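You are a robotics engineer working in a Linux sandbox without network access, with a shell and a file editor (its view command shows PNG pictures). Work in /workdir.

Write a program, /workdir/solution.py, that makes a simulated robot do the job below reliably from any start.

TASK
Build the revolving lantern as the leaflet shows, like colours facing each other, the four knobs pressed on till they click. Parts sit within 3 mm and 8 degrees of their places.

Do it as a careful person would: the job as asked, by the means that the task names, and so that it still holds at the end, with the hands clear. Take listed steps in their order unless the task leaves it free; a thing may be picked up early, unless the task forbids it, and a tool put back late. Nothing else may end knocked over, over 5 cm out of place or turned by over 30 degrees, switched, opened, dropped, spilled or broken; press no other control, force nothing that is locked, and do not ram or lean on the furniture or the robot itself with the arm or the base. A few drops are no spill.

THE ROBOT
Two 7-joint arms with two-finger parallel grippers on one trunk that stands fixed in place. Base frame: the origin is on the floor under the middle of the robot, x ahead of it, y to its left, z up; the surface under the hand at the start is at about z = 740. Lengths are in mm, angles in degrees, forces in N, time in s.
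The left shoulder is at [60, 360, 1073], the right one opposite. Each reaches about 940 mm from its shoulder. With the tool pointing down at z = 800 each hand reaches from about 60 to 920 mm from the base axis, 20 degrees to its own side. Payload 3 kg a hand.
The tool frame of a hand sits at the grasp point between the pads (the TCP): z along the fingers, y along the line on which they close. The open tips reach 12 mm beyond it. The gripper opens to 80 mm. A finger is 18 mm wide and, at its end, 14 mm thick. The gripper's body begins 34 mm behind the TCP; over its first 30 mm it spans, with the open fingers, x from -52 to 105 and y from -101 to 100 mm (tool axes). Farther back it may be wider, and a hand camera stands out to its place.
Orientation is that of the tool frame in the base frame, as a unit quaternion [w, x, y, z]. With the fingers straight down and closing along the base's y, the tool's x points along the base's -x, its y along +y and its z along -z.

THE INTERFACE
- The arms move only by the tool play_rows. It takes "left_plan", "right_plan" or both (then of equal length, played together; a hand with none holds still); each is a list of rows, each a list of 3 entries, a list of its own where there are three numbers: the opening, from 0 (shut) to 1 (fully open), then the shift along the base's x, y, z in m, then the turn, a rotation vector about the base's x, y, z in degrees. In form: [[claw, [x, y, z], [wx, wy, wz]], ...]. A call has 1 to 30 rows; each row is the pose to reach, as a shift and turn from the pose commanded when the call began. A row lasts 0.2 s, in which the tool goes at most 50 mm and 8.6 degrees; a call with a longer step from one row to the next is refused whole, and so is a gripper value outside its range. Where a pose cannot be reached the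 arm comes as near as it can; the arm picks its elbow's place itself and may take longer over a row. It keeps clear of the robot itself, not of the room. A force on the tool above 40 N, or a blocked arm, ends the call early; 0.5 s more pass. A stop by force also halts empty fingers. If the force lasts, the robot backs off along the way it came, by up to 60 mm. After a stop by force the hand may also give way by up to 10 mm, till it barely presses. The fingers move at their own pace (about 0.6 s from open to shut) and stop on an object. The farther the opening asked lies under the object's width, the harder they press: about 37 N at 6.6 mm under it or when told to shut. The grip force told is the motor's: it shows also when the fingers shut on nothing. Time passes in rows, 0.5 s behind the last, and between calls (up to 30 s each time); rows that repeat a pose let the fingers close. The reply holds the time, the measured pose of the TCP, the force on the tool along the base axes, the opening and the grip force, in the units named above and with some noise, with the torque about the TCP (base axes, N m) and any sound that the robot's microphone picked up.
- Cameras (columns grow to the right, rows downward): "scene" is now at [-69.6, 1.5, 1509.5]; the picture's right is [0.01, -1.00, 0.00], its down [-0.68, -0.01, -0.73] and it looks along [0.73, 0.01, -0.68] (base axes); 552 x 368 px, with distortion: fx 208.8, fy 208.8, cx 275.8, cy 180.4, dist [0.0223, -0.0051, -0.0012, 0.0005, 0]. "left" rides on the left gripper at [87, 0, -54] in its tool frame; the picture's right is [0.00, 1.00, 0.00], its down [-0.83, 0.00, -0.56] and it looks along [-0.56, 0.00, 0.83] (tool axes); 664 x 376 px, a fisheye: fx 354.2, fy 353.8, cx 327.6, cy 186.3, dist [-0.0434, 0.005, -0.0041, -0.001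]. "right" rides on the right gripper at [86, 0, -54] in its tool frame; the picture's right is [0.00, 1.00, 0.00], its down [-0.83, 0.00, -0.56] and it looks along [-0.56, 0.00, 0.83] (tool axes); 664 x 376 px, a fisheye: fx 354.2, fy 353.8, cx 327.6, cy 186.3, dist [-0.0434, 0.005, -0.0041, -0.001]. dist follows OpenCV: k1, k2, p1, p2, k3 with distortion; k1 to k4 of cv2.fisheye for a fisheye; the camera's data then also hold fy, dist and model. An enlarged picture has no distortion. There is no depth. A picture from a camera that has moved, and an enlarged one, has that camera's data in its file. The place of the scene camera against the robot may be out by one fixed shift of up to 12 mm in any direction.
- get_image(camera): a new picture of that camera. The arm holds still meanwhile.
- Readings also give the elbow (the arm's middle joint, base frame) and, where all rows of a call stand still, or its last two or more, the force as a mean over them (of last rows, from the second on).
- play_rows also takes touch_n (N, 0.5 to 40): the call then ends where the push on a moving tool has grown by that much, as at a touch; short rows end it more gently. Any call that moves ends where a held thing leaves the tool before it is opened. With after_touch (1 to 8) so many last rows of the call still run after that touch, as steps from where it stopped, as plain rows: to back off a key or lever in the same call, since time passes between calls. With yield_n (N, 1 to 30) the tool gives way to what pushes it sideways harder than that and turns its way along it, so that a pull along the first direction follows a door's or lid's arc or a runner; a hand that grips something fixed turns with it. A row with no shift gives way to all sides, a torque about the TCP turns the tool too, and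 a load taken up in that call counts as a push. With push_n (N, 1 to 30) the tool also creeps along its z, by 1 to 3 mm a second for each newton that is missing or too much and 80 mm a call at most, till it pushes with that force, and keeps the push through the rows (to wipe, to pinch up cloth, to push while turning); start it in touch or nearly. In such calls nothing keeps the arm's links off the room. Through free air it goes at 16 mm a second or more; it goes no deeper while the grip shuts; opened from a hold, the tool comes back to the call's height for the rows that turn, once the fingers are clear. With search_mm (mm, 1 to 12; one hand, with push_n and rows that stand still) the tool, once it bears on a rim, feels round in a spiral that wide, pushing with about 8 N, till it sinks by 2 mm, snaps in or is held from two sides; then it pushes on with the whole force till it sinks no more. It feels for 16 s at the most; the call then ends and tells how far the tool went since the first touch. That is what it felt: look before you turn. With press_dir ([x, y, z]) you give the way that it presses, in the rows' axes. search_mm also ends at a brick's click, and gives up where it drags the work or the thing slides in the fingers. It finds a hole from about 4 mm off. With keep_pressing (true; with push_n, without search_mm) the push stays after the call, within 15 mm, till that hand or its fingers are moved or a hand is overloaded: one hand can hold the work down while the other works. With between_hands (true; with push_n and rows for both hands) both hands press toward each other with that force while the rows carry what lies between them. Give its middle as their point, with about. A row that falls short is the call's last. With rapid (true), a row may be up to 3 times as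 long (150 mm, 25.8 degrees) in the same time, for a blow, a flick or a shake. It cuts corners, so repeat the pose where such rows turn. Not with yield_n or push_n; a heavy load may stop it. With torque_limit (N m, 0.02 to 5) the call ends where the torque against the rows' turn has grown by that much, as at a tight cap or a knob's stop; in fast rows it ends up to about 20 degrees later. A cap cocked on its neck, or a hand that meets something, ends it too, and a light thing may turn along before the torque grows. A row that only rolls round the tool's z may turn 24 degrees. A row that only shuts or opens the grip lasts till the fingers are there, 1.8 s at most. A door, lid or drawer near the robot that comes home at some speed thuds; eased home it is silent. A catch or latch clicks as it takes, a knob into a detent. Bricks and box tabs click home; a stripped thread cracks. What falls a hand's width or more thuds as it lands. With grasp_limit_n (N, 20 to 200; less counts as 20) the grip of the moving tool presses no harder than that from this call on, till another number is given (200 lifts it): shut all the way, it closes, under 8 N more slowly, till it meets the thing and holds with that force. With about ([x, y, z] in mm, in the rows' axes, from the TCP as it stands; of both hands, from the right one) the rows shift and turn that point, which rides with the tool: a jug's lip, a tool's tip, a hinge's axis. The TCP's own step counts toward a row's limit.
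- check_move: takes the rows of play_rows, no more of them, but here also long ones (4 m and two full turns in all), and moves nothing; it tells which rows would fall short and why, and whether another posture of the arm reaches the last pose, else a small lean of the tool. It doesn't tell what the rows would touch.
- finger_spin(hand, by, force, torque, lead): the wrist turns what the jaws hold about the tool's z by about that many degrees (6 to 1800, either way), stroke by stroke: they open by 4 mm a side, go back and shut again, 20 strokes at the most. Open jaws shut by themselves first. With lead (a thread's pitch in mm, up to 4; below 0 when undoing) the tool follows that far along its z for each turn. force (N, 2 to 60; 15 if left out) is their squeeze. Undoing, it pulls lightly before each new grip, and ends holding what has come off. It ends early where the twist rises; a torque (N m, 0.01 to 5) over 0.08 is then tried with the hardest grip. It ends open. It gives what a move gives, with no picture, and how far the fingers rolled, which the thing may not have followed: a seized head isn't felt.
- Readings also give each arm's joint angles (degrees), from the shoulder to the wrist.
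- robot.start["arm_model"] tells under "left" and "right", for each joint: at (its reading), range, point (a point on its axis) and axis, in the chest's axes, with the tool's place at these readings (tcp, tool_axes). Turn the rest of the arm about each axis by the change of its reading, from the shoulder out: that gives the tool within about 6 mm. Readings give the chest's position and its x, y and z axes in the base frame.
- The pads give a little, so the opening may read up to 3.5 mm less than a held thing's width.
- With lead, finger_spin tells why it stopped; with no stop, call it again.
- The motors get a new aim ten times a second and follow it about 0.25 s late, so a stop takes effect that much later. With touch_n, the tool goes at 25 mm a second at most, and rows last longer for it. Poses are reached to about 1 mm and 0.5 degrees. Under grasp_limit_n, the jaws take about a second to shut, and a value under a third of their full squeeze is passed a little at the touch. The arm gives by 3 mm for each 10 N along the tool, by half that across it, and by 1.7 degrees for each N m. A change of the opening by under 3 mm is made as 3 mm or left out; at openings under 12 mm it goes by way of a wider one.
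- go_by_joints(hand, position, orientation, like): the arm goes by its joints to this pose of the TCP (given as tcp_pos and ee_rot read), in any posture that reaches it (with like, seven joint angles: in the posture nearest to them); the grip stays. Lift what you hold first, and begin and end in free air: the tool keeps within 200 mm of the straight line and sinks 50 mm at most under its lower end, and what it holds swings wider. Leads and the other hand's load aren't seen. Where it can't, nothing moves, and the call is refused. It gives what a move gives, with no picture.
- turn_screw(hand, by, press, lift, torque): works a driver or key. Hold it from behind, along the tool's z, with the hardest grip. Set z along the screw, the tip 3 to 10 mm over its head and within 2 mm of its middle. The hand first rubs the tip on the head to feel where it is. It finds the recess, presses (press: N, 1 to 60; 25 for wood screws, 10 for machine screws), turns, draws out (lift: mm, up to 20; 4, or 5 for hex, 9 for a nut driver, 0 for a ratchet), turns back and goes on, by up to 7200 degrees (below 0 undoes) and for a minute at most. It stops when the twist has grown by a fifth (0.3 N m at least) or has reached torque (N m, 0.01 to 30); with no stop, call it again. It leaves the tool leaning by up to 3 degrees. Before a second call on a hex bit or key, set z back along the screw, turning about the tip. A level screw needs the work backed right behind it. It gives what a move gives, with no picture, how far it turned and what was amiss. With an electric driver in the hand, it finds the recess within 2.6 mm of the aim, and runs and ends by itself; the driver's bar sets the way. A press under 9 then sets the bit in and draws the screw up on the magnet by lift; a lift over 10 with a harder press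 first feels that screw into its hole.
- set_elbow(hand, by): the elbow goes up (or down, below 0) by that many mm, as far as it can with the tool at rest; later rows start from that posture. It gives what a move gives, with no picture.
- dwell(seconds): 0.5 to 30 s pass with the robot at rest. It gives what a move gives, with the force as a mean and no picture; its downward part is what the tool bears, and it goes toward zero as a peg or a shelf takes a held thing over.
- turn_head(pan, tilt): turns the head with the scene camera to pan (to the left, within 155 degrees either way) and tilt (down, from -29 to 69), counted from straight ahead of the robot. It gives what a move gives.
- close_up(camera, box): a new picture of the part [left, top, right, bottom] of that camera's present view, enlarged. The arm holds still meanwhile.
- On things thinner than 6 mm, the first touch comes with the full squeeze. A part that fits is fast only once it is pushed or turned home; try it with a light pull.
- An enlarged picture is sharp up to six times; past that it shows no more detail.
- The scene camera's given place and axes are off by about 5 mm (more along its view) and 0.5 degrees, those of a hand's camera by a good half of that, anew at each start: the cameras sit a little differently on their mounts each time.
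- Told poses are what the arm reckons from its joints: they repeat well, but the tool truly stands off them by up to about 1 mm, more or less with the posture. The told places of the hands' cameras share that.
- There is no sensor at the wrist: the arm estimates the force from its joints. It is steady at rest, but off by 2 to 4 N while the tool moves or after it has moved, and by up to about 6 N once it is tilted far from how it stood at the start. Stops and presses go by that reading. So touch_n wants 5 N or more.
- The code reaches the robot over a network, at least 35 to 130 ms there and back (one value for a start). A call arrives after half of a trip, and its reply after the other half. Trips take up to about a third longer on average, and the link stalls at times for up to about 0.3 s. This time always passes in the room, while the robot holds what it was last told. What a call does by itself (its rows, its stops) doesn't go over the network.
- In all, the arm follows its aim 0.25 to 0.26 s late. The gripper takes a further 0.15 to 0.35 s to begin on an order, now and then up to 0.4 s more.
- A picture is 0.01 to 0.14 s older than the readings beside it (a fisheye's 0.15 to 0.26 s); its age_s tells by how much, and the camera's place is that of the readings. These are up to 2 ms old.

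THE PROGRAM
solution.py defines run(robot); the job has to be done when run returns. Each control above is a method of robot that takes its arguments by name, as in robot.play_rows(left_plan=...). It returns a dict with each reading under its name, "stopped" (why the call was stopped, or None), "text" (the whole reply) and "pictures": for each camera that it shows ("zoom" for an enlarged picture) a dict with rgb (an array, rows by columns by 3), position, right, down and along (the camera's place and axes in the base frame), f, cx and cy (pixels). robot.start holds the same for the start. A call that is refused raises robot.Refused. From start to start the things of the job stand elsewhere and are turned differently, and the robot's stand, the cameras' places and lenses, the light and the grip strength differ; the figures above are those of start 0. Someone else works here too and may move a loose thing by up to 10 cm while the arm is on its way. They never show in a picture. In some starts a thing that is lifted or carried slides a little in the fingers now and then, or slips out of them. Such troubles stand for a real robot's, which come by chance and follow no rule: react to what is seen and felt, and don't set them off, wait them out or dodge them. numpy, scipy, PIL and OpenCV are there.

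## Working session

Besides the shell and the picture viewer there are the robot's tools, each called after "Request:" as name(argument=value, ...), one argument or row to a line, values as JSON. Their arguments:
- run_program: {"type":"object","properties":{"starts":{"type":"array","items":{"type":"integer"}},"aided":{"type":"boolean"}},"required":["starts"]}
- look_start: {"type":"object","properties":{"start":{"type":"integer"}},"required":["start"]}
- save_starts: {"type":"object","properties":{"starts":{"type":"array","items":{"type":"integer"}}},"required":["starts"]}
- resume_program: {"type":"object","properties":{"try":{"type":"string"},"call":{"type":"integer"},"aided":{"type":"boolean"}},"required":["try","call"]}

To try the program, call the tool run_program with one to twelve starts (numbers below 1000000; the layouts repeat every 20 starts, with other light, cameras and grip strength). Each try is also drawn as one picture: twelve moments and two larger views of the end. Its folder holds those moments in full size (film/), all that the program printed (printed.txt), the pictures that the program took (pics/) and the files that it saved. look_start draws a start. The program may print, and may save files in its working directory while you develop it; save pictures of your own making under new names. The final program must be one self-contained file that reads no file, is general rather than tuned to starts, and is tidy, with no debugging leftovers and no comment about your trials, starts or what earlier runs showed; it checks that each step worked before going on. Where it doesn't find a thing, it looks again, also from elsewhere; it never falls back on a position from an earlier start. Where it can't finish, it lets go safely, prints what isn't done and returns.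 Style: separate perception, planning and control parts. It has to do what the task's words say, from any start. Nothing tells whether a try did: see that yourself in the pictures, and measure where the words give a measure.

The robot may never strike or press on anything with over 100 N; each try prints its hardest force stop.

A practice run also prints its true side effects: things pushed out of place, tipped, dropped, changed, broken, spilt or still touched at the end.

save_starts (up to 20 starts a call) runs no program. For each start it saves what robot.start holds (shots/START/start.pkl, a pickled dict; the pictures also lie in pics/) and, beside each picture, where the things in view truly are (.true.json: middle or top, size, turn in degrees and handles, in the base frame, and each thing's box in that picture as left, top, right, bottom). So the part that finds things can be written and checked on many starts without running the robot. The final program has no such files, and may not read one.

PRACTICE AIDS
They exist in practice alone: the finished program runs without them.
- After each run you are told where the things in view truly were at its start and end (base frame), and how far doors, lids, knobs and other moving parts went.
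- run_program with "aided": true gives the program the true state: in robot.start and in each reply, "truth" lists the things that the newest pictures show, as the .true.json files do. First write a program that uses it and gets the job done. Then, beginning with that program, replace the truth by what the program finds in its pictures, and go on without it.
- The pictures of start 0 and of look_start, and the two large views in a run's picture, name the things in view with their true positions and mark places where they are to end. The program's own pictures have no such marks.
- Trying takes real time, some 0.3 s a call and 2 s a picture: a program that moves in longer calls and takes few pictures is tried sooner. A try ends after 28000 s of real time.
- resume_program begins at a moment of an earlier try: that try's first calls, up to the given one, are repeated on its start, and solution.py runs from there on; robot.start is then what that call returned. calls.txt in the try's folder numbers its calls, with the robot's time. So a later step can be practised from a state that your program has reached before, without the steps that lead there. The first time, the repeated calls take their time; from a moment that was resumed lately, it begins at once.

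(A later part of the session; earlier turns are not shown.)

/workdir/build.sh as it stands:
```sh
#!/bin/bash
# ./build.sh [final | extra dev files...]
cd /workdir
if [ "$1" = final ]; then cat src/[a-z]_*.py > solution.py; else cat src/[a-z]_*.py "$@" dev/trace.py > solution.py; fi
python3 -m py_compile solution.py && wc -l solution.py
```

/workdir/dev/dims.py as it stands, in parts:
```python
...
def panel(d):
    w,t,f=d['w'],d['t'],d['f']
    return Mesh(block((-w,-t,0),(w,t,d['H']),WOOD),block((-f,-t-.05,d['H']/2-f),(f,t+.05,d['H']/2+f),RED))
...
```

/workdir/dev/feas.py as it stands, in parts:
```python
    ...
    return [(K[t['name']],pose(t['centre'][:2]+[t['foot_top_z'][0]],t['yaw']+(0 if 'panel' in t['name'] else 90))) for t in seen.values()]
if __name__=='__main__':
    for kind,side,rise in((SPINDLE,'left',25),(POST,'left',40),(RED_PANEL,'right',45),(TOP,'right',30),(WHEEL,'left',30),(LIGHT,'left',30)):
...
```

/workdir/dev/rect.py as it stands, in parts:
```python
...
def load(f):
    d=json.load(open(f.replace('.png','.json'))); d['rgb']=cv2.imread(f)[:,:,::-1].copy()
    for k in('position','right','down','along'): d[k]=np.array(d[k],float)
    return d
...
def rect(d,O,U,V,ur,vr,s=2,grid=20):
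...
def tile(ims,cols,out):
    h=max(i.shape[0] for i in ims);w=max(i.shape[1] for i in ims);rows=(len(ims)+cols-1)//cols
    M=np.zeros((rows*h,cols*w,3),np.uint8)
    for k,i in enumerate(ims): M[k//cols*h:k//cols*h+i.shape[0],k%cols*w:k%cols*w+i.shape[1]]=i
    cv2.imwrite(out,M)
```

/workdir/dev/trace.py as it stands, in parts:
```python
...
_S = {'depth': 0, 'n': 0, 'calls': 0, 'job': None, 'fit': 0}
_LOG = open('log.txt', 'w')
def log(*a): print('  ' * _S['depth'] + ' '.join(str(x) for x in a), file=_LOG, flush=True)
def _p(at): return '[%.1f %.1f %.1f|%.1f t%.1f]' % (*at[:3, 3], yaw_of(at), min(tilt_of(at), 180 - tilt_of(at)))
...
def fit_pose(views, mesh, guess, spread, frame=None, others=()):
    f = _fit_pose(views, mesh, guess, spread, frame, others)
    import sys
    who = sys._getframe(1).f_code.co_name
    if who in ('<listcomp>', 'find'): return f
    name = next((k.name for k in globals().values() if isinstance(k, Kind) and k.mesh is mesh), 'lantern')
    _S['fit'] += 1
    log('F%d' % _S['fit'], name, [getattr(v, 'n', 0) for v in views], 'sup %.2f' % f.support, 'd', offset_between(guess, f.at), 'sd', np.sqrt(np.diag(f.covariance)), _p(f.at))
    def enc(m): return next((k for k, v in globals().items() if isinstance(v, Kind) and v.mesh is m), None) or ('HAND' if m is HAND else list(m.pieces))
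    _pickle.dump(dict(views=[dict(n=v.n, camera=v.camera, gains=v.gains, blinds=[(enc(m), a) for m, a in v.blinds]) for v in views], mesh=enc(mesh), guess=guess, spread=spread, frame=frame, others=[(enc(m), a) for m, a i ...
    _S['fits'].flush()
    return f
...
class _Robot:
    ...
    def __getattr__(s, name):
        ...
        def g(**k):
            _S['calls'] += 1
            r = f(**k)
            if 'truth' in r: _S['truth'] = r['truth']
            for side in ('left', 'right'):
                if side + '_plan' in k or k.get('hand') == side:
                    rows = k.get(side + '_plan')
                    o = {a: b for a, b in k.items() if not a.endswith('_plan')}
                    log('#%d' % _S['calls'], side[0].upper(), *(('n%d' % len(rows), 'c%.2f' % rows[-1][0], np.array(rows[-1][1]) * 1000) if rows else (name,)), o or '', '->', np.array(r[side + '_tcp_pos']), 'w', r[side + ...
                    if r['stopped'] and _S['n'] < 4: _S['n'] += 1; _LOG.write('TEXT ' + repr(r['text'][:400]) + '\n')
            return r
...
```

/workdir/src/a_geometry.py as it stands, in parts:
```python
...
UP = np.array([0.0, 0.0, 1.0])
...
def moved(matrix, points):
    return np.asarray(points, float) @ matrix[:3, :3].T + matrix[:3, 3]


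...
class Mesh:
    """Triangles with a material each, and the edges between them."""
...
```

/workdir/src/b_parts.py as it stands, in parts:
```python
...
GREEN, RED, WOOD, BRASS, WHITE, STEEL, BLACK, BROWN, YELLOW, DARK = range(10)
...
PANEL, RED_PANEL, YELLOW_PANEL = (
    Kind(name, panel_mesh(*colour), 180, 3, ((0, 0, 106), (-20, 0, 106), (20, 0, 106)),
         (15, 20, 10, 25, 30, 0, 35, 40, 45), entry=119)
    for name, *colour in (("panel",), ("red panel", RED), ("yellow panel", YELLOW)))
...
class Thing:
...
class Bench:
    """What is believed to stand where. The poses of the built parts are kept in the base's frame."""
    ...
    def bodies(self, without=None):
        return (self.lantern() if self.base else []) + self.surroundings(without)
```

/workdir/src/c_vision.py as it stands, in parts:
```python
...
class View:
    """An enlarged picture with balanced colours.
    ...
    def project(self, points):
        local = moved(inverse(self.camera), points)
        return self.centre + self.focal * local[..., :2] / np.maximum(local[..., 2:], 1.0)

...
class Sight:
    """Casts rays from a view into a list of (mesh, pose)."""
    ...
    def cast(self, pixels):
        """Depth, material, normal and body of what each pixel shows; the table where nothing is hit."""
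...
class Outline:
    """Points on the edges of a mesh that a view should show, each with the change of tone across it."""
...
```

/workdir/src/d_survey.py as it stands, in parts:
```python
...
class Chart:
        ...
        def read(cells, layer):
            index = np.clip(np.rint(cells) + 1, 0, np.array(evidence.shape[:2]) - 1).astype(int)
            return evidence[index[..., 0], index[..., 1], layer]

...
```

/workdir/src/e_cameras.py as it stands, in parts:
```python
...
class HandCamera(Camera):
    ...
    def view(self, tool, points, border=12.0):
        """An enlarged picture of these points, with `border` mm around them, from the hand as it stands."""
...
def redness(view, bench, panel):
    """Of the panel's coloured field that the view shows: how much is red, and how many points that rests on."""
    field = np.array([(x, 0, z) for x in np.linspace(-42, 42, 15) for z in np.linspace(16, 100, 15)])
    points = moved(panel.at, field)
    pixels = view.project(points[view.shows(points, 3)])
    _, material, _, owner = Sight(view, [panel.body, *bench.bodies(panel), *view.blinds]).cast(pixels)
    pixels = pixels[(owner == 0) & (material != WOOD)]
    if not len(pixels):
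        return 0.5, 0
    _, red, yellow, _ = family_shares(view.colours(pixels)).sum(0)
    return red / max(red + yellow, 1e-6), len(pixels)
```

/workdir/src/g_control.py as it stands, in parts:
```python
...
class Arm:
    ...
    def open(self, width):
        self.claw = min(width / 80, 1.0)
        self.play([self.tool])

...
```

```bash
cd /workdir && cat runs/008_start0/log.txt | cut -c1-230; cat > dev/vf.py <<'E'
"""vf.py RUN_DIR F1 F2 ... [-u UP] [-c] : overlay of fits -> /tmp/m.png (-c crops round the fitted mesh)"""
exec(open('/workdir/dev/common.py').read())
def fits(run):
    out=[None]; f=open(run+'/fits.pkl','rb')
    try:
        while 1: out.append(pickle.load(f))
    except EOFError: return out
def dec(m): return globals()[m] if m=='HAND' else globals()[m].mesh if isinstance(m,str) else Mesh(*m)
def revive(run,r):
    V=[]
    for d in r['views']:
        v=View(rect.load(f"{run}/pics/{d['n']:03d}_zoom.png"),d['gains']); v.camera=d['camera']; v.blinds=[(dec(m),a) for m,a in d['blinds']]; v.n=d['n']; V.append(v)
    return V,dec(r['mesh']),[(dec(m),a) for m,a in r['others']]
def draw(v,mesh,at,others,crop,size=400,label=''):
    o=Outline(v,mesh,at,others,500); px=v.project(moved(at,mesh.corners)).clip(0,v.size)
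    lo,hi=(px.min(0)-15,px.max(0)+15) if crop else (np.zeros(2),v.size*1.)
    s=size/max((hi-lo).max(),40); c=(lo+hi)/2; A=np.array([[s,0,size/2-s*c[0]],[0,s,size/2-s*c[1]]])
    im=cv2.warpAffine((v.rgb[:,:,::-1]*330).clip(0,255).astype(np.uint8),A,(size,size),flags=cv2.INTER_CUBIC if s>1 else cv2.INTER_AREA)
    for p,k in zip(o.pixels,o.coloured):
        q=np.rint(A@[*p,1]).astype(int)
        if 0<=q.min() and q.max()<size: im[q[1],q[0]]=(255,255,0) if k else (255,0,255)
    cv2.putText(im,label,(2,12),0,.45,(0,255,255),1); return im
if __name__=='__main__':
    run=sys.argv[1] if '/' in sys.argv[1] else glob.glob('/workdir/runs/'+sys.argv[1]+'*')[0]; a=sys.argv[2:]; F=fits(run); ims=[]
    size=int(next((x[2:] for x in a if x.startswith('-s')),400))
    for k in [int(x) for x in a if x.isdigit()]:
        V,m,o=revive(run,F[k]); ims+=[draw(v,m,F[k]['at'],o,'-c' in a,size,f'F{k} #{v.n}') for v in V]
    rect.tile(ims,min(len(ims),1250//size),'/tmp/m.png')
E
python3 dev/vf.py 008 1 4 5 10 11 14 -s400
```

```text
survey
  park
    #1 L n4 c1.00 [ 42.3 -83.3  32.4]  -> [ 429.5  539.6 1080.6] w 79.9 F [-0.6, -0.2, -1.4] q [-33 -25   7 142   3  62 -29] t1 
    #2 R n9 c1.00 [ -81.4 -241.    16.1]  -> [ 430.3 -520.2 1079.9] w 79.9 F [-0.1, 3.1, 0.5] q [ -8 -27 -14 144  -7  62 -17] t4 
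  calibrate left
    #7 L n15 c1.00 [ 332.79 -382.33  -17.77]  -> [ 762.9  157.7 1062.6] w 79.9 F [-1.1, -0.6, 0.6] q [ -2  39  27  67 -17  78 -75] t15 
    #8 L n3 c1.00 [ 11.48 -13.18  -0.61]  -> [ 773.7  144.4 1061.4] w 79.9 F [-0.5, -2.1, 0.1] q [  1  42  27  61 -18  80 -77] t16 
    F1 base [9] sup 0.94 d [-0.19 -1.66 -3.43  0.31 -0.04  0.02] sd [0.13 0.3  0.42 0.14 0.1  0.09] [742.3 11.5 736.6|0.0 t0.3]
    #10 L n11 c1.00 [-97.09 -60.8  -57.22]  -> [ 676.8   83.9 1004. ] w 79.9 F [-0.4, -2.2, -0.3] q [  6  27  22  93 -11  62 -16] t21 
    F2 base [11] sup 0.76 d [-2.5  -3.79 -3.95 -0.04  0.12 -0.04] sd [0.29 0.3  0.54 0.14 0.14 0.09] [740.0 9.4 736.0|-0.0 t0.1]
    #12 L n11 c1.00 [-68.57 -89.77  58.22]  -> [ 607.8   -6.  1062.4] w 79.9 F [0.7, -1.2, 0.3] q [19 20 17 93 -7 67 45] t24 
    F3 base [13] sup 0.93 d [-2.31 -6.96 -3.51 -0.18  0.08  0.01] sd [0.28 0.12 0.42 0.11 0.13 0.09] [740.2 6.2 736.5|0.0 t0.2]
    #14 L n12 c1.00 [-54.01 221.06 -82.2 ]  -> [553.9 214.8 980.5] w 79.9 F [-0.8, -1.6, 1.3] q [ 10  -4   8 145  44  20 -68] t27 
    F4 base [15] sup 0.59 d [-1.07 -5.53 -4.49  0.05  0.11 -0.05] sd [0.45 0.46 0.37 0.1  0.11 0.08] [741.4 7.6 735.5|-0.1 t0.1]
  #16 L n7 c1.00 [ 34.36  14.13 103.45]  -> [ 588.3  229.5 1084. ] w 79.9 F [-1.6, -1.6, -0.4] q [  7 -10   3 135  39  38 -73] t29 
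  calibrate right
    #17 R n15 c1.00 [332.99 382.12 -17.28]  -> [ 762.9 -138.  1063. ] w 79.9 F [-0.2, 1.5, 0.2] q [ 15  38   4  65  -2  78 -81] t33 
    #18 R n3 c1.00 [11.48 13.18 -0.6 ]  -> [ 774.4 -124.4 1062.1] w 79.9 F [-0.6, 1.1, 0.3] q [ 16  42   4  58  -3  80 -84] t34 
    F5 base [19] sup 0.92 d [ 0.39 -1.64  3.74 -0.    0.19  0.1 ] sd [0.12 0.25 0.37 0.11 0.09 0.08] [741.4 6.8 743.7|0.0 t0.2]
    #20 R n11 c1.00 [-97.93  59.61 -58.34]  -> [ 677.   -64.7 1003.4] w 79.9 F [0.8, 0.4, 0.9] q [ 27  27  -1  90   1  62 -24] t39 
    F6 base [21] sup 0.79 d [-0.7  -0.16  2.65  0.22  0.22  0.01] sd [0.28 0.28 0.5  0.15 0.15 0.09] [740.3 8.3 742.6|-0.1 t0.3]
    #22 R n11 c1.00 [-71.9   88.5   58.39]  -> [ 604.6   23.6 1062.5] w 79.9 F [-0.3, 1.5, -0.1] q [40 21 -6 91  2 68 40] t42 
    F7 base [23] sup 0.93 d [-0.12  2.51  2.11  0.24  0.14  0.  ] sd [0.29 0.12 0.41 0.1  0.14 0.09] [740.9 11.0 742.1|-0.1 t0.3]
    #24 R n12 c1.00 [ -47.35 -222.68  -83.23]  -> [ 557.2 -199.3  978.7] w 79.9 F [1.5, 2.6, 0.0] q [ 31  -3 -12 144  42  19 -67] t45 
    F8 base [25] sup 0.85 d [ 0.92 -0.23  0.19  0.2   0.05  0.02] sd [0.35 0.38 0.3  0.1  0.1  0.08] [741.9 8.2 740.2|-0.1 t0.2]
  #26 R n7 c1.00 [ 42.54 -21.1  104.28]  -> [ 600.  -220.2 1083.1] w 79.9 F [0.7, 1.9, -1.7] q [ 27  -7 -16 132  36  38 -73] t47 
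  F9 base [5, 6] sup 0.99 d [-1.91 -0.24  1.87 -0.25 -0.03  0.18] sd [2.28 2.36 2.27 0.12 0.12 0.14] [740.8 8.9 742.1|0.1 t0.3]
sort_panels
  #27 R n9 c1.00 [143.11 -68.77 -53.68]  -> [ 742.8 -289.1 1029. ] w 79.9 F [-0.6, 1.4, -0.8] q [ 26  26 -25  93  15  60 -32] t56 
  F10 panel [28] sup 0.99 d [ 1.07  1.91  0.37  1.74 -0.59  0.9 ] sd [0.37 0.22 0.47 0.1  0.19 0.08] [820.0 -297.0 750.4|-19.7 t1.8]
  F11 panel [28] sup 0.99 d [ 0.08  2.35  0.74 -1.68  0.59  0.87] sd [0.28 0.29 0.4  0.14 0.15 0.11] [835.9 -251.6 750.7|-19.7 t1.8]
  F12 panel [28] sup 0.72 d [-0.6   2.9   0.6   1.71 -0.63  0.78] sd [0.28 0.35 0.43 0.17 0.16 0.15] [852.1 -206.1 750.6|-19.8 t1.8]
  F13 panel [28] sup 0.84 d [-1.11  3.32  0.61 -1.79  0.56  0.68] sd [0.32 0.51 0.49 0.24 0.15 0.2 ] [868.4 -160.8 750.6|-19.9 t1.9]
  #29 R n16 c1.00 [ 35.38 153.33   0.42]  -> [ 778.5 -135.8 1029.9] w 79.9 F [0.2, 0.1, 1.8] q [ 39  45 -34  65  19  74  65] t60 
  F14 panel [30] sup 0.98 d [ 0.17 -0.26 -0.25  0.18 -0.04  0.03] sd [0.36 0.44 0.4  0.19 0.13 0.14] [820.2 -297.3 750.1|-19.7 t2.0]
  F15 panel [30] sup 0.99 d [ 0.24 -0.19 -0.2   0.09  0.04  0.02] sd [0.38 0.32 0.45 0.15 0.16 0.11] [836.1 -251.8 750.5|-19.7 t1.7]
  F16 panel [30] sup 0.97 d [ 0.36 -0.26  0.06  0.16 -0.01  0.1 ] sd [0.38 0.25 0.46 0.12 0.17 0.09] [852.4 -206.4 750.7|-19.7 t2.0]
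  F17 panel [30] sup 0.78 d [ 0.08 -0.44  0.11  0.26  0.01  0.17] sd [0.47 0.19 0.55 0.09 0.2  0.07] [868.5 -161.2 750.7|-19.7 t1.6]
  #31 R n14 c1.00 [  -8.67 -165.87   -0.43]  -> [ 769.5 -301.1 1029.7] w 79.9 F [0.8, 2.6, -0.5] q [ 20  30 -20  85  15  63 -43] t64 
  #32 R n4 c1.00 [ -0.96 -18.43  -0.05]  -> [ 768.9 -319.6 1029.4] w 79.9 F [0.3, 1.2, 0.5] q [ 17  30 -19  84  15  64 -54] t65 
  F18 panel [33] sup 1.00 d [-0.9   0.3   1.29 -0.18 -0.05 -0.1 ] sd [0.15 0.19 0.37 0.11 0.12 0.09] [819.3 -297.0 751.4|-19.8 t1.9]
  F19 panel [33] sup 0.99 d [-0.83 -0.07  1.25 -0.04 -0.08 -0.09] sd [0.16 0.35 0.33 0.22 0.16 0.17] [835.3 -251.9 751.8|-19.8 t1.7]
  F20 panel [33] sup 0.88 d [-0.57  0.14  0.82 -0.07 -0.08 -0.06] sd [0.16 0.53 0.42 0.28 0.19 0.22] [851.9 -206.3 751.5|-19.7 t1.9]
  F21 panel [33] sup 1.00 d [-0.6  -0.23  1.14 -0.23 -0.18 -0.42] sd [0.16 0.77 0.37 0.43 0.11 0.2 ] [867.9 -161.5 751.9|-20.1 t1.8]
  SETBACK the panels' colours could not be told
cpu 19 wall 61Traceback (most recent call last):
  File "/workdir/dev/vf.py", line 27, in <module>
    V,m,o=revive(run,F[k]); ims+=[draw(v,m,F[k]['at'],o,'-c' in a,size,f'F{k} #{v.n}') for v in V]
          ~~~~~~^^^^^^^^^^
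  File "/workdir/dev/vf.py", line 12, in revive
    v=View(rect.load(f"{run}/pics/{d['n']:03d}_zoom.png"),d['gains']); v.camera=d['camera']; v.blinds=[(dec(m),a) for m,a in d['blinds']]; v.n=d['n']; V.append(v)
           ~~~~~~~~~^^^^^^^^^^^^^^^^^^^^^^^^^^^^^^^^^^^^^
  File "/workdir/dev/rect.py", line 3, in load
    d=json.load(open(f.replace('.png','.json'))); d['rgb']=cv2.imread(f)[:,:,::-1].copy()
                ~~~~^^^^^^^^^^^^^^^^^^^^^^^^^^^
FileNotFoundError: [Errno 2] No such file or directory: '/workdir/runs/008_start0/pics/009_zoom.json'
```

View /tmp/m.png

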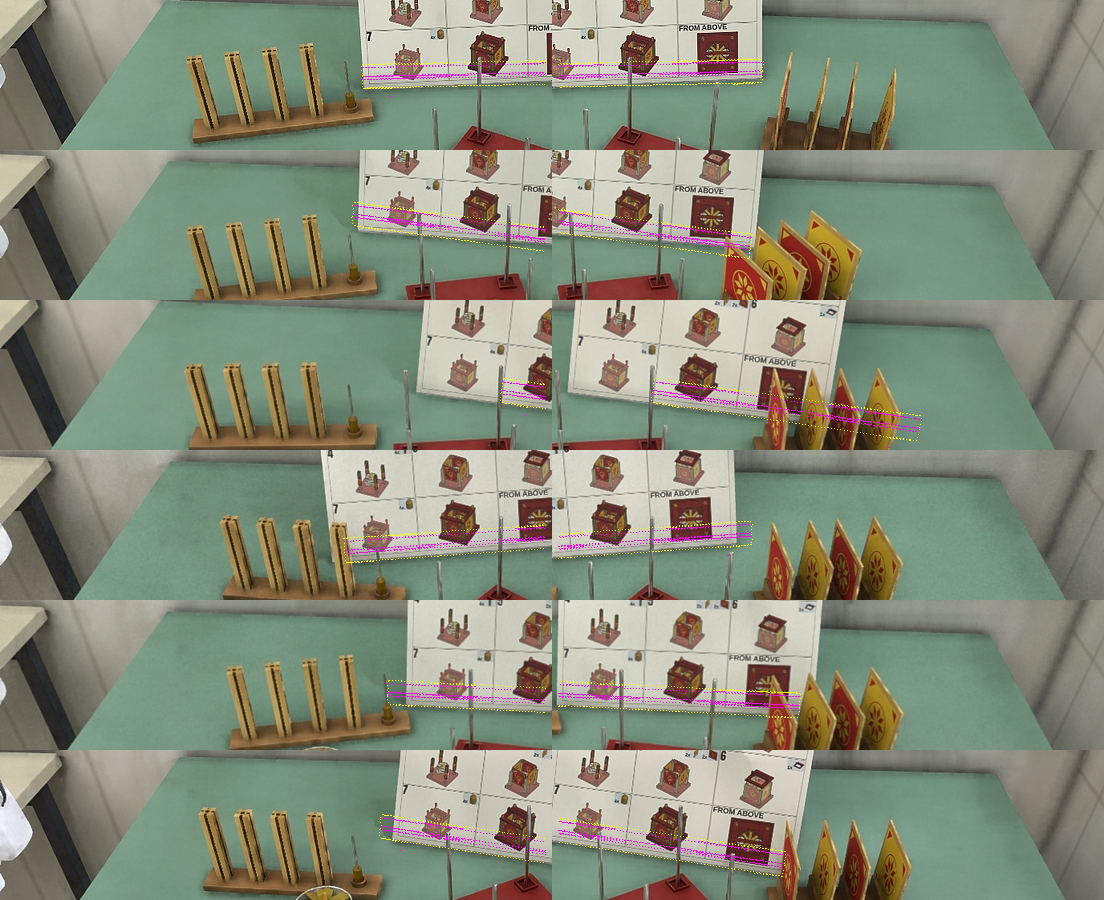

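```bash
cd /workdir && ls runs/008_start0/pics/*.png | xargs -n1 basename | tr '\n' ' '; grep -v play_rows runs/008_start0/calls.txt | tr '\n' ';'
```

```text
000_left.png 000_right.png 000_scene.png 004_scene.png 005_zoom.png 006_zoom.png 010_zoom.png 013_zoom.png 015_zoom.png 018_zoom.png 023_zoom.png 026_zoom.png 028_zoom.png 031_zoom.png 035_zoom.png 037_zoom.png 041_zoom.png 3 5.0 s turn_head;4 5.0 s get_image;5 5.1 s close_up;6 5.2 s close_up;9 16.3 s close_up;11 21.0 s close_up;13 24.0 s close_up;15 27.2 s close_up;19 34.3 s close_up;21 39.0 s close_up;23 42.0 s close_up;25 45.2 s close_up;28 56.2 s close_up;30 60.4 s close_up;33 65.5 s close_up;
```

```bash
cd /workdir && python3 - <<'E'
p='dev/vf.py'; s=open(p).read()
s=s.replace('''def revive(run,r):
''','''def picfile(run,n):
    calls=[int(l.split()[0]) for l in open(run+'/calls.txt') if 'close_up' in l]
    files=sorted(glob.glob(run+'/pics/*_zoom.png'),key=lambda f:int(os.path.basename(f).split('_')[0]))
    off=int(open(run+'/offset').read()) if os.path.exists(run+'/offset') else 0
    return files[calls.index(n+off)-(len(calls)-len(files))]
def revive(run,r):
''').replace('''rect.load(f"{run}/pics/{d['n']:03d}_zoom.png")''','''rect.load(picfile(run,d['n']))''')
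open(p,'w').write(s)
E
python3 dev/vf.py 008 1 2 4 11 15 19 -s400; cat > /tmp/t.py <<'E'
exec(open('dev/vf.py').read().split("if __name__")[0])
run='runs/008_start0';F=fits(run)
for k in range(10,22):
    V,m,o=revive(run,F[k]); b=Bench(); t=Thing(PANEL,F[k]['at']); b.bodies=lambda w:o
    print(k,redness(V[0],b,t))
E
python3 /tmp/t.py
```

```text
10 (0.5, 0)
11 (0.5, 0)
12 (0.5, 0)
13 (0.5, 0)
14 (0.5, 0)
15 (0.5, 0)
16 (0.5, 0)
17 (0.5, 0)
18 (0.5, 0)
19 (0.5, 0)
20 (0.5, 0)
21 (0.5, 0)
```

View /tmp/m.png

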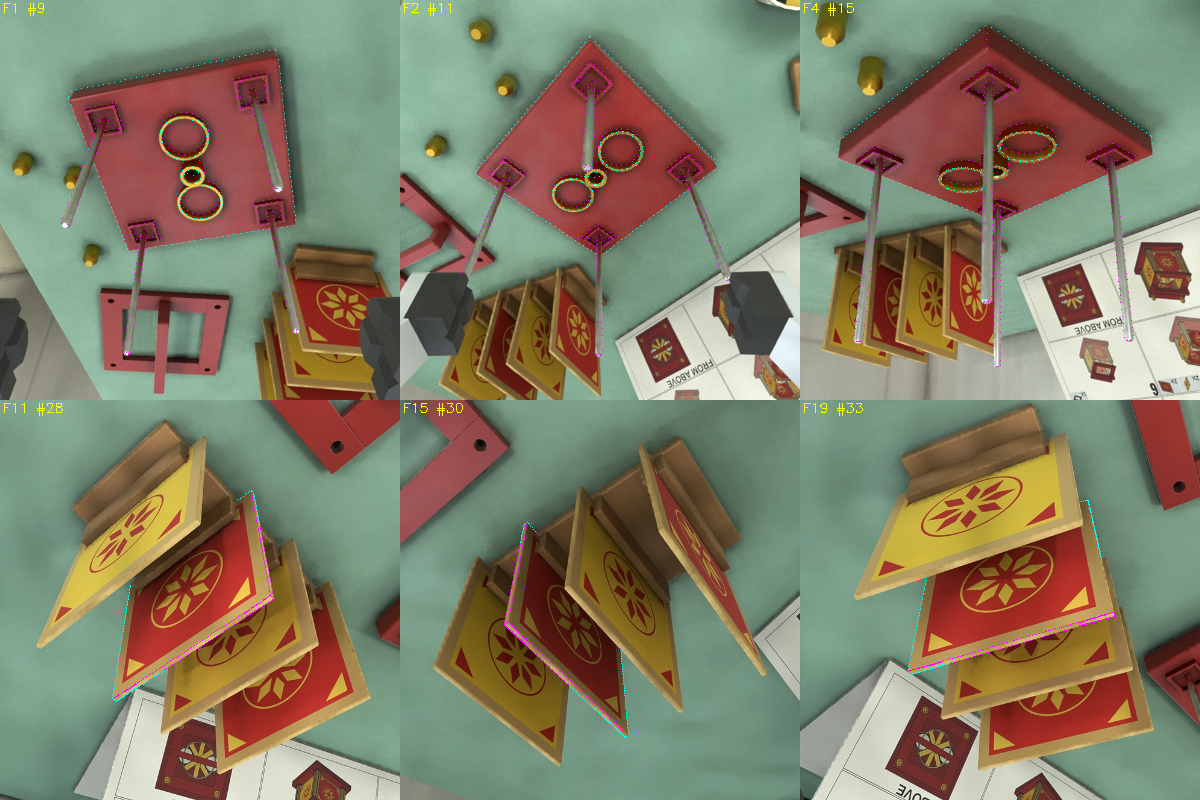

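```bash
cd /workdir && python3 - <<'E'
p='src/e_cameras.py'; s=open(p).read()
s=s.replace('''    _, material, _, owner = Sight(view, [panel.body, *bench.bodies(panel), *view.blinds]).cast(pixels)
    pixels = pixels[(owner == 0) & (material != WOOD)]
''','''    _, material, _, owner = Sight(view, [(RED_PANEL.mesh, panel.at), *bench.bodies(panel), *view.blinds]).cast(pixels)
    pixels = pixels[(owner == 0) & (material == RED)]
''')
open(p,'w').write(s)
p='dev/trace.py'; s=open(p).read()
s=s.replace("""def log(*a): print('  ' * _S['depth'] + ' '.join(str(x) for x in a), file=_LOG, flush=True)""","""def _v(x, d=1): return '(' + ' '.join(('%.*f' % (d, y)).replace('-0.' + '0' * d, '0') for y in x) + ')'
def log(*a): print(' ' * _S['depth'] + ' '.join(_v(x) if isinstance(x, np.ndarray) else str(x) for x in a if not (isinstance(x, str) and not x)), file=_LOG, flush=True)""")
s=s.replace("""'sd', np.sqrt(np.diag(f.covariance)), _p(f.at))""","""_p(f.at), '|| sd', _v(np.sqrt(np.diag(f.covariance)), 2))""")
s=s.replace("""o or '', '->', np.array(r[side + '_tcp_pos']), 'w', r[side + '_grip_width'], 'F', r[side + '_force'], 'q', np.rint(r[side + '_joint angles']).astype(int), 't%.0f' % r['time_s'], r['stopped'] or '', *[l for l in r['text'].split('\\n') if 'sound' in l or 'hear' in l])""",
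"""*['%s=%s' % (a[:5], b) for a, b in o.items() if not isinstance(b, list)], '>', np.array(r[side + '_tcp_pos']), 'w%.1f' % r[side + '_grip_width'], 'F' + _v(r[side + '_force'], 0), ('STOP ' + str(r['stopped'])[:70]) if r['stopped'] else '', *[l for l in r['text'].split('\\n') if 'sound' in l or 'hear' in l], '|| q' + _v(r[side + '_joint angles'], 0), 't%.0f' % r['time_s'])""")
open(p,'w').write(s)
E
cat > lg <<'E'
#!/bin/bash
# lg RUNPREFIX [from-pattern] [lines] : compact log
f=$(ls -d /workdir/runs/$1* | head -1)/log.txt
if [ -n "$2" ]; then sed -n "/$2/,\$p" $f; else cat $f; fi | head -${3:-1000} | sed 's/ *||.*//'
E
chmod +x lg; ./build.sh
```

```text
1666 solution.py
```

Request:
run_program(
  starts=[0],
)

```text
start 0: the program ran to its end; ended at 172 s after 103 calls; force stops 0; side effects: none; picture: runs/009_start0/film.png
truly, at the start (base frame, mm): lantern base middle [743.0, 8.0, 824.0], turned -90.0 degrees; lantern post middle [916.0, 427.0, 814.0], turned -112.0 degrees; lantern panel middle [869.0, -161.0, 808.0], turned -20.0 degrees; lantern post middle [896.0, 377.0, 814.0], turned -112.0 degrees; lantern panel middle [852.0, -209.0, 808.0], turned -20.0 degrees; lantern post middle [876.0, 327.0, 814.0], turned -112.0 degrees; lantern panel middle [837.0, -251.0, 808.0], turned -20.0 degrees; lantern post middle [856.0, 277.0, 814.0], turned -112.0 degrees; lantern panel middle [819.0, -300.0, 808.0], turned -20.0 degrees; tea light middle [636.0, 271.0, 757.0], turned -93.0 degrees; tea light middle [686.0, 369.0, 757.0], turned -106.0 degrees; lantern spindle middle [836.0, 227.0, 798.0], turned -112.0 degrees; shadow wheel middle [721.0, 254.0, 771.0], turned -94.0 degrees; lantern top middle [649.0, -246.0, 762.0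], turned -106.0 degrees; lantern knob middle [554.0, 84.0, 751.0], turned -127.0 degrees; lantern knob middle [624.0, 14.0, 751.0], turned -101.0 degrees
truly, at the end (base frame, mm): lantern base middle [753.0, 17.0, 824.0], turned -98.0 degrees; lantern post middle [916.0, 427.0, 814.0], turned -112.0 degrees; lantern panel middle [869.0, -161.0, 808.0], turned -20.0 degrees; lantern post middle [896.0, 377.0, 814.0], turned -112.0 degrees; lantern panel middle [852.0, -209.0, 808.0], turned -20.0 degrees; lantern post middle [876.0, 327.0, 814.0], turned -112.0 degrees; lantern panel middle [837.0, -251.0, 808.0], turned -20.0 degrees; lantern post middle [856.0, 277.0, 814.0], turned -112.0 degrees; lantern panel middle [819.0, -300.0, 808.0], turned -20.0 degrees; tea light middle [749.0, -19.0, 779.0], turned -176.0 degrees; tea light middle [758.0, 53.0, 779.0], turned -25.0 degrees; lantern spindle middle [875.0, 250.0, 761.0], turned 93.0 degrees; shadow wheel middle [721.0, 254.0, 771.0], turned -94.0 degrees; lantern top middle [649.0, -246.0, 762.0], turned -106.0 degrees; lantern knob middle [554.0, 84.0, 751.0], turned -127.0 degrees; lantern knob middle [581.0, -19.0, 751.0], turned -72.0 degrees
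setback@103: the spindle did not come up
_run(_Robot(robot))
         ~~~~^^^^^^^^^^^^^^^
  File "solution.py", line 1593, in run
    Job(robot).carry_out()
    ~~~~~~~~~~~~~~~~~~~~^^
  File "solution.py", line 1588, in carry_out
    self.add(kind, seat)
    ~~~~~~~~^^^^^^^^^^^^
  File "solution.py", line 1617, in g
    try: return f(self, *a, **k)
                ~^^^^^^^^^^^^^^^
  File "solution.py", line 1578, in add
    self.pick(arm, part, transfer)
    ~~~~~~~~~^^^^^^^^^^^^^^^^^^^^^
  File "solution.py", line 1617, in g
    try: return f(self, *a, **k)
                ~^^^^^^^^^^^^^^^
  File "solution.py", line 1493, in pick
    raise Setback(f"the {kind.name} did not come up")
<run_path>.Setback: the spindle did not come up

calls 103 cpu 26 wall 167
```

```bash
cd /workdir && ./lg 009 draw_base; grep TEXT runs/009_start0/log.txt | head -0
```

```text
draw_base_near
 set_aside knob[623.4 14.9 740.0|-0.0 t0.0]
  pick right knob[623.4 14.9 740.0|-0.0 t0.0] T(pitch 0 g[ 0.  0. 18.] ease 0.98/1.00)
   #29 R n15 c0.34 (-120.3 304.9 -210.6) > (622.8 15.1 819.1) w27.0 F(0 0 1)
   F14 knob [30] sup 0.74 d (0.3 -0.8 1.8 0.0 0.0 0) [623.7 14.1 741.8|0.0 t0.0]
   #31 R n3 c0.34 (0.9 -1.0 -30.3) > (624.2 13.9 789.0) w27.0 F(-0 2 0)
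   #32 R n2 c0.34 (0.0 0.0 -29.0) touch=7.0 > (624.8 13.9 760.1) w27.0 F(-1 0 1)
   #33 R n2 c0.00 (0.0 0.0 0.0) grasp=200.0 > (623.9 14.3 760.2) w15.8 F(-0 1 1)
   #34 R n4 c0.00 (0.0 0 30.0) > (624.1 14.3 789.6) w15.8 F(1 0 -0)
  put_down right [580.0 -20.0 740.0|30.0 t0.0]
   #35 R n8 c0.00 (-44.1 -34.3 -19.6) > (580.3 -19.6 770.1) w15.8 F(1 1 -0)
   #36 R n7 c0.00 (0.0 0.0 -15.0) touch=5 > (580.3 -20.2 760.2) w15.8 F(-0 1 0) STOP stopped in row 6 (right hand): the force on the tool changed by as muc
TEXT 'time_s: 72.6\nleft_tcp_pos: [588.6, 229.0, 1084.8]\nleft_ee_rot: [0.245, 0.445, 0.852, -0.127]\nleft_force: [-1.3, -2.1, 1.6]\nleft_wrist_torque: [0.13, -0.14, 0.28]\nleft_grip_width: 79.9\nleft_gripper_force: 0.0\nleft_joint angles: [6.7, -9.7, 3.5, 134.6, 38.7, 37.6, -72.4]\nleft_elbow: [87.2, 351.9, 1398.0]\nright_tcp_pos: [580.3, -20.2, 760.2]\nright_ee_rot: [0.002, -0.256, 0.967, 0.002]\nright_force: [-'
   let_go right
    #37 R n1 c0.34 (0.0 0.0 0.0) > (580.2 -20.2 760.2) w27.0 F(-0 0 0)
    #38 R n4 c0.34 (0.0 0.0 29.0) > (580.0 -20.1 788.9) w27.0 F(1 1 -1)
 slide_base [742.4 9.3 740.3|-16.0 t0.0]
  #39 R n13 c1.00 (19.4 -200.1 294.2) > (599.7 -220.7 1083.1) w79.6 F(2 2 -0)
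  F15 lantern [40] sup 0.87 d (0.3 -0.8 0.1 0.0 0 -0.1) [742.7 8.5 740.5|-0.1 t0.0]
  #41 L n10 c0.25 (89.5 -155.6 -153.7) > (678.0 73.0 930.9) w19.8 F(-1 -2 2)
  #42 L n2 c0.25 (0.0 0.0 -40.0) touch=7.0 > (677.9 73.1 890.8) w19.8 F(-2 -1 1)
  #43 L n2 c0.00 (0.0 0.0 0.0) grasp=200.0 > (677.8 73.1 890.9) w6.1 F(-2 -1 1)
  #44 L n13 c0.00 (20.0 16.1 -0.1) > (698.3 90.1 890.8) w5.8 F(-3 0 2)
  #45 L n1 c0.25 (0.0 0.0 0.0) > (698.4 88.9 890.9) w19.8 F(-1 -2 1)
  #46 L n5 c0.25 (0.0 0.0 45.0) > (697.8 89.5 935.7) w19.8 F(-0 -2 -0)
  F16 lantern [47] sup 0.76 d (10.6 7.5 0.2 0.0 0 7.7) [753.0 16.8 740.5|-8.3 t0.0]
 slide_base [742.4 9.3 740.3|-16.0 t0.0]
  F17 lantern [48] sup 0.76 d (-0.1 -0.2 0.1 0.0 0.0 0.0) [752.9 16.6 740.6|-8.3 t0.0]
  #49 L n6 c0.25 (0.2 0.8 -4.1) > (698.4 89.7 932.0) w19.8 F(-2 -3 2)
  #50 L n2 c0.25 (0.0 0.0 -40.0) touch=7.0 > (698.5 90.3 891.8) w19.8 F(0 -3 1)
  #51 L n2 c0.00 (0.0 0.0 0.0) grasp=200.0 > (698.4 90.2 891.8) w6.1 F(-0 -2 2)
  #52 L n8 c0.00 (-0.2 -0.7 -0.3) > (698.1 90.1 891.7) w6.1 F(-2 2 4)
  #53 L n1 c0.25 (0.0 0.0 0.0) > (697.7 89.1 891.7) w20.2 F(-1 -3 2)
  #54 L n5 c0.25 (0.0 0.0 45.0) > (697.5 89.7 937.0) w20.2 F(-2 -2 -0)
  F18 lantern [55] sup 0.76 d (10.1 7.8 0.2 0.0 0.0 7.9) [752.5 17.0 740.5|-8.2 t0.0]
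 slide_base [742.4 9.3 740.3|-16.0 t0.0]
  F19 lantern [56] sup 0.75 d (-0.1 -0.2 0.1 0.0 0.0 0.0) [752.4 16.8 740.6|-8.1 t0.0]
  #57 L n5 c0.25 (-0.2 0.7 -5.4) > (697.7 90.5 931.4) w20.2 F(-2 -2 1)
  #58 L n2 c0.25 (0.0 0.0 -40.0) touch=7.0 > (697.6 90.7 891.5) w20.2 F(-0 -2 1)
  #59 L n2 c0.00 (0.0 0.0 0.0) grasp=200.0 > (697.6 90.1 891.0) w6.1 F(-1 -1 0)
  #60 L n8 c0.00 (0.5 -0.7 -0.3) > (698.4 90.6 891.3) w6.1 F(0 -0 1)
  #61 L n1 c0.25 (0.0 0.0 0.0) > (698.3 89.4 891.4) w20.2 F(0 -2 1)
  #62 L n5 c0.25 (0.0 0.0 45.0) > (698.5 89.9 935.9) w20.2 F(-2 -2 1)
  F20 lantern [63] sup 0.75 d (10.1 7.9 0.2 0.0 0.0 7.7) [752.5 17.2 740.5|-8.3 t0.0]
add tea light [0.0 -36.0 22.0|0.0 t0.0]
 pick left tea light[635.7 273.8 740.0|0.0 t0.0] T(pitch 8 g[ 0.  0. 22.] ease 1.00/0.11)
  #64 L n10 c0.57 (-68.1 185.3 -99.3) > (629.9 275.2 836.6) w46.1 F(-0 -2 0)
  F21 tea light [65] sup 0.96 d (0.1 -2.0 2.7 0 0 0) [635.8 271.8 742.7|-15.0 t0.0]
  #66 L n4 c0.57 (5.9 -3.4 -36.4) > (635.8 271.7 800.3) w46.1 F(-0 -2 2)
  #67 L n2 c0.57 (0.0 0.0 -35.5) touch=7.0 > (635.7 271.7 764.4) w46.1 F(-0 -1 1)
  #68 L n2 c0.00 (0.0 0.0 0.0) grasp=25 > (635.6 271.7 764.4) w34.2 F(0 -1 1)
  #69 L n4 c0.00 (0 0.0 30.0) > (636.0 271.7 794.4) w34.2 F(-2 -2 -0)
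 insert left [0.0 -36.0 22.0|-90.0 t0.0]
  #70 L n17 c0.00 (111.3 -290.2 6.1) > (747.6 -18.4 800.5) w34.2 F(-1 -2 0)
  measure_hold left
   F22 lantern [71, 72] sup 0.89 d (-0.3 -0.2 0.9 0.0 0 0.2) [752.3 17.0 741.5|-8.1 t0.0]
   F23 lantern [71] sup 0.66 d (0 -0.2 -0.6 0.0 0.0 -0.1) [752.3 16.8 740.9|-8.2 t0.0]
   F24 lantern [72] sup 0.96 d (0.1 -0.1 0.2 0.1 0 0.0) [752.4 16.9 741.7|-8.1 t0.1]
   F25 tea light [71, 72] sup 0.74 d (0.4 0.9 0.2 -0.2 0.3 0) [746.1 -19.3 779.0|-98.1 t0.3]
  #73 L n3 c0.00 (1.0 0.5 -4.5) > (748.6 -18.4 796.1) w34.2 F(-1 -2 -0)
  #74 L n2 c0.00 (0.0 0.5 0.0) > (748.5 -17.6 796.1) w34.2 F(-0 -1 -0)
  #75 L n2 c0.00 (0.1 -0.3 0.0) > (748.4 -17.6 796.0) w34.2 F(0 -1 -0)
  #76 L n2 c0.00 (0.2 -0.3 0.0) > (748.4 -18.4 796.0) w34.2 F(-0 -2 -0)
  #77 L n11 c0.00 (0.0 0.0 -15.0) touch=7.0 > (749.2 -18.4 786.5) w34.2 F(-1 -3 0) STOP stopped in row 11 (left hand): the force on the tool changed by as muc
TEXT 'time_s: 133.6\nleft_tcp_pos: [749.2, -18.4, 786.5]\nleft_ee_rot: [0.047, 0.753, 0.654, -0.053]\nleft_force: [-0.8, -2.9, 0.2]\nleft_wrist_torque: [0.29, -0.17, 0.32]\nleft_grip_width: 34.2\nleft_gripper_force: 20.9\nleft_joint angles: [16.1, 67.4, 19.7, 57.4, -12.7, 54.8, -67.3]\nleft_elbow: [361.0, 244.0, 1123.1]\nright_tcp_pos: [599.8, -220.4, 1083.0]\nright_ee_rot: [0.239, -0.468, 0.841, 0.131]\nright_for'
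 let_go left
  #78 L n1 c0.57 (0.0 0.0 0.0) > (749.1 -18.4 786.4) w46.4 F(-1 -3 -0)
  #79 L n4 c0.57 (0.0 0.0 36.0) > (749.2 -18.4 822.4) w46.4 F(0 -2 -1)
 inspect left tea light[0.0 -36.0 22.0|-90.0 t0.0]
  F26 lantern [80] sup 0.64 d (-0.1 -0.6 -0.1 0.0 0.0 -0.2) [752.2 16.4 741.4|-8.3 t0.0]
  F27 tea light [80] sup 0.82 d (0.9 -0.2 0.9 0.3 -0.1 0) [747.8 -19.4 764.3|-98.3 t0.3]
add tea light [0.0 36.0 22.0|0.0 t0.0]
 pick left tea light[686.4 371.9 740.0|-0.0 t0.0] T(pitch 8 g[ 0.  0. 22.] ease 1.00/0.09)
  #81 L n18 c0.57 (-68.3 390.3 14.2) > (681.2 371.9 836.8) w46.4 F(-2 -2 2)
  F28 tea light [82] sup 0.96 d (-0.6 -2.7 2.6 0 0 0) [685.7 369.3 742.6|-0.0 t0.0]
  #83 L n4 c0.57 (4.5 -2.6 -36.7) > (685.6 368.8 799.6) w46.4 F(-1 0 1)
  #84 L n2 c0.57 (0.0 0.0 -35.5) touch=7.0 > (685.5 368.7 764.0) w46.4 F(0 -1 1)
  #85 L n2 c0.00 (0.0 0.0 0.0) grasp=25 > (685.5 368.7 764.1) w34.6 F(0 -1 1)
  #86 L n4 c0.00 (0 0.0 30.0) > (685.3 368.6 794.4) w34.6 F(-1 -2 1)
 insert left [0.0 36.0 22.0|90.0 t0.0]
  #87 L n18 c0.00 (72.1 -316.6 7.0) > (757.2 52.8 801.4) w34.6 F(-1 -1 1)
  measure_hold left
   F29 lantern [88, 89] sup 0.82 d (-0.3 0.3 0.2 0 0.0 0.1) [751.9 16.7 741.6|-8.3 t0.0]
   F30 lantern [88] sup 0.71 d (0.3 -0.1 -0.5 0.0 0.0 0) [752.2 16.5 741.1|-8.3 t0.0]
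   F31 lantern [89] sup 0.79 d (-0.2 0.1 0.2 -0.1 0 0.0) [751.7 16.8 741.8|-8.2 t0.1]
   F32 tea light [88, 89] sup 0.79 d (-0.3 -0.9 0.6 0.6 0.1 0) [755.9 53.1 780.4|81.5 t0.4]
  #90 L n3 c0.00 (1.1 -0.6 -5.8) > (758.9 52.3 795.4) w34.6 F(-0 -2 1)
  #91 L n2 c0.00 (-0.6 -0.1 0.0) > (757.9 51.0 795.5) w34.6 F(-0 -1 2)
  #92 L n2 c0.00 (0.4 1.2 0.0) > (759.1 52.6 795.0) w34.6 F(-2 -2 1)
  #93 L n2 c0.00 (-0.8 -0.4 0.0) > (757.8 52.6 795.1) w34.6 F(-2 -1 1)
  #94 L n10 c0.00 (0.0 0.0 -14.5) touch=7.0 > (758.4 52.3 786.0) w34.6 F(-1 -1 2) STOP stopped in row 10 (left hand): the force on the tool changed by as muc
TEXT 'time_s: 158.9\nleft_tcp_pos: [758.4, 52.3, 786.0]\nleft_ee_rot: [0.052, -0.652, 0.755, 0.045]\nleft_force: [-0.9, -0.6, 2.5]\nleft_wrist_torque: [0.0, -0.11, 0.11]\nleft_grip_width: 34.6\nleft_gripper_force: 20.6\nleft_joint angles: [36.0, 64.6, -17.8, 60.9, 10.1, 58.6, 103.9]\nleft_elbow: [333.2, 193.0, 1136.9]\nright_tcp_pos: [599.8, -220.5, 1083.0]\nright_ee_rot: [0.239, -0.468, 0.841, 0.131]\nright_force'
 let_go left
  #95 L n1 c0.57 (0.0 0.0 0.0) > (758.4 52.3 785.9) w46.4 F(-1 -1 2)
  #96 L n4 c0.57 (0.0 0.0 36.5) > (757.5 52.5 822.8) w46.4 F(-0 -2 0)
 inspect left tea light[0.0 36.0 22.0|90.0 t0.0]
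  F33 lantern [97] sup 0.70 d (0.1 -0.4 -0.1 0.0 0.0 0) [752.0 16.3 741.5|-8.3 t0.0]
  F34 tea light [97] sup 0.78 d (0.0 0.3 1.4 0.1 -0.2 0.0) [757.2 52.3 764.9|81.7 t0.2]
add spindle [0.0 0.0 22.0|0.0 t0.0]
 pick left spindle[837.1 229.2 752.0|-21.5 t0.0] T(pitch 15 g[ 0.  0. 80.] ease 0.98/0.99)
  #98 L n14 c0.20 (72.3 173.5 75.8) > (829.9 226.5 898.4) w16.6 F(-1 -2 1)
  F35 spindle [99] sup 0.82 d (-0.3 -1.8 1.0 0 -0.2 0.0) [836.8 227.4 753.0|23.5 t0.2]
  #100 L n3 c0.20 (6.5 0.9 -28.4) > (836.6 227.1 869.3) w16.6 F(-2 -1 2)
  #101 L n2 c0.20 (0.0 0.0 -37.0) touch=7.0 > (836.9 226.6 832.4) w16.6 F(-0 -2 2)
  #102 L n2 c0.00 (0.0 0.0 0.0) grasp=200.0 > (836.9 226.6 832.7) w4.3 F(-0 -2 2)
  #103 L n4 c0.00 (-0.1 0.0 25.0) > (836.3 227.1 857.3) w0.0 F(-1 -3 2) STOP stopped in row 4 (left hand): the held thing left the tool; the comman
TEXT 'time_s: 171.5\nleft_tcp_pos: [836.3, 227.1, 857.3]\nleft_ee_rot: [0.129, -0.2, 0.971, 0.027]\nleft_force: [-0.9, -2.7, 2.1]\nleft_wrist_torque: [0.15, -0.02, 0.28]\nleft_grip_width: 0.0\nleft_gripper_force: 26.2\nleft_joint angles: [19.0, 52.7, -11.1, 74.5, -0.4, 41.1, 36.7]\nleft_elbow: [349.0, 277.0, 1200.0]\nright_tcp_pos: [599.7, -220.4, 1083.0]\nright_ee_rot: [0.239, -0.468, 0.841, 0.131]\nright_force: '
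  SETBACK the spindle did not come up
cpu 26 wall 167
```

```bash
cd /workdir && sed -i "s/if r\['stopped'\] and _S\['n'\] < 4: .*/if r['stopped'] and 'changed by' not in r['stopped']: log('WHY', r['stopped'], '|', r['text'].split('chest')[-1][-200:].replace('\\\\n', ' '))/; s/('STOP ' + str(r\['stopped'\])\[:70\])/('STOP' + r['stopped'][14:17])/" dev/trace.py && ls runs/009_start0/film; python3 dev/vf.py 009 21 25 35 27 -s400 -c; cp /tmp/m.png /tmp/a.png; ls runs/009_start0/film/* | tail -3
```

```text
00_0s.png
01_15s.png
02_34s.png
03_46s.png
04_63s.png
05_74s.png
06_95s.png
07_107s.png
08_122s.png
09_136s.png
10_161s.png
11_172s.png
runs/009_start0/film/09_136s.png
runs/009_start0/film/10_161s.png
runs/009_start0/film/11_172s.png
```

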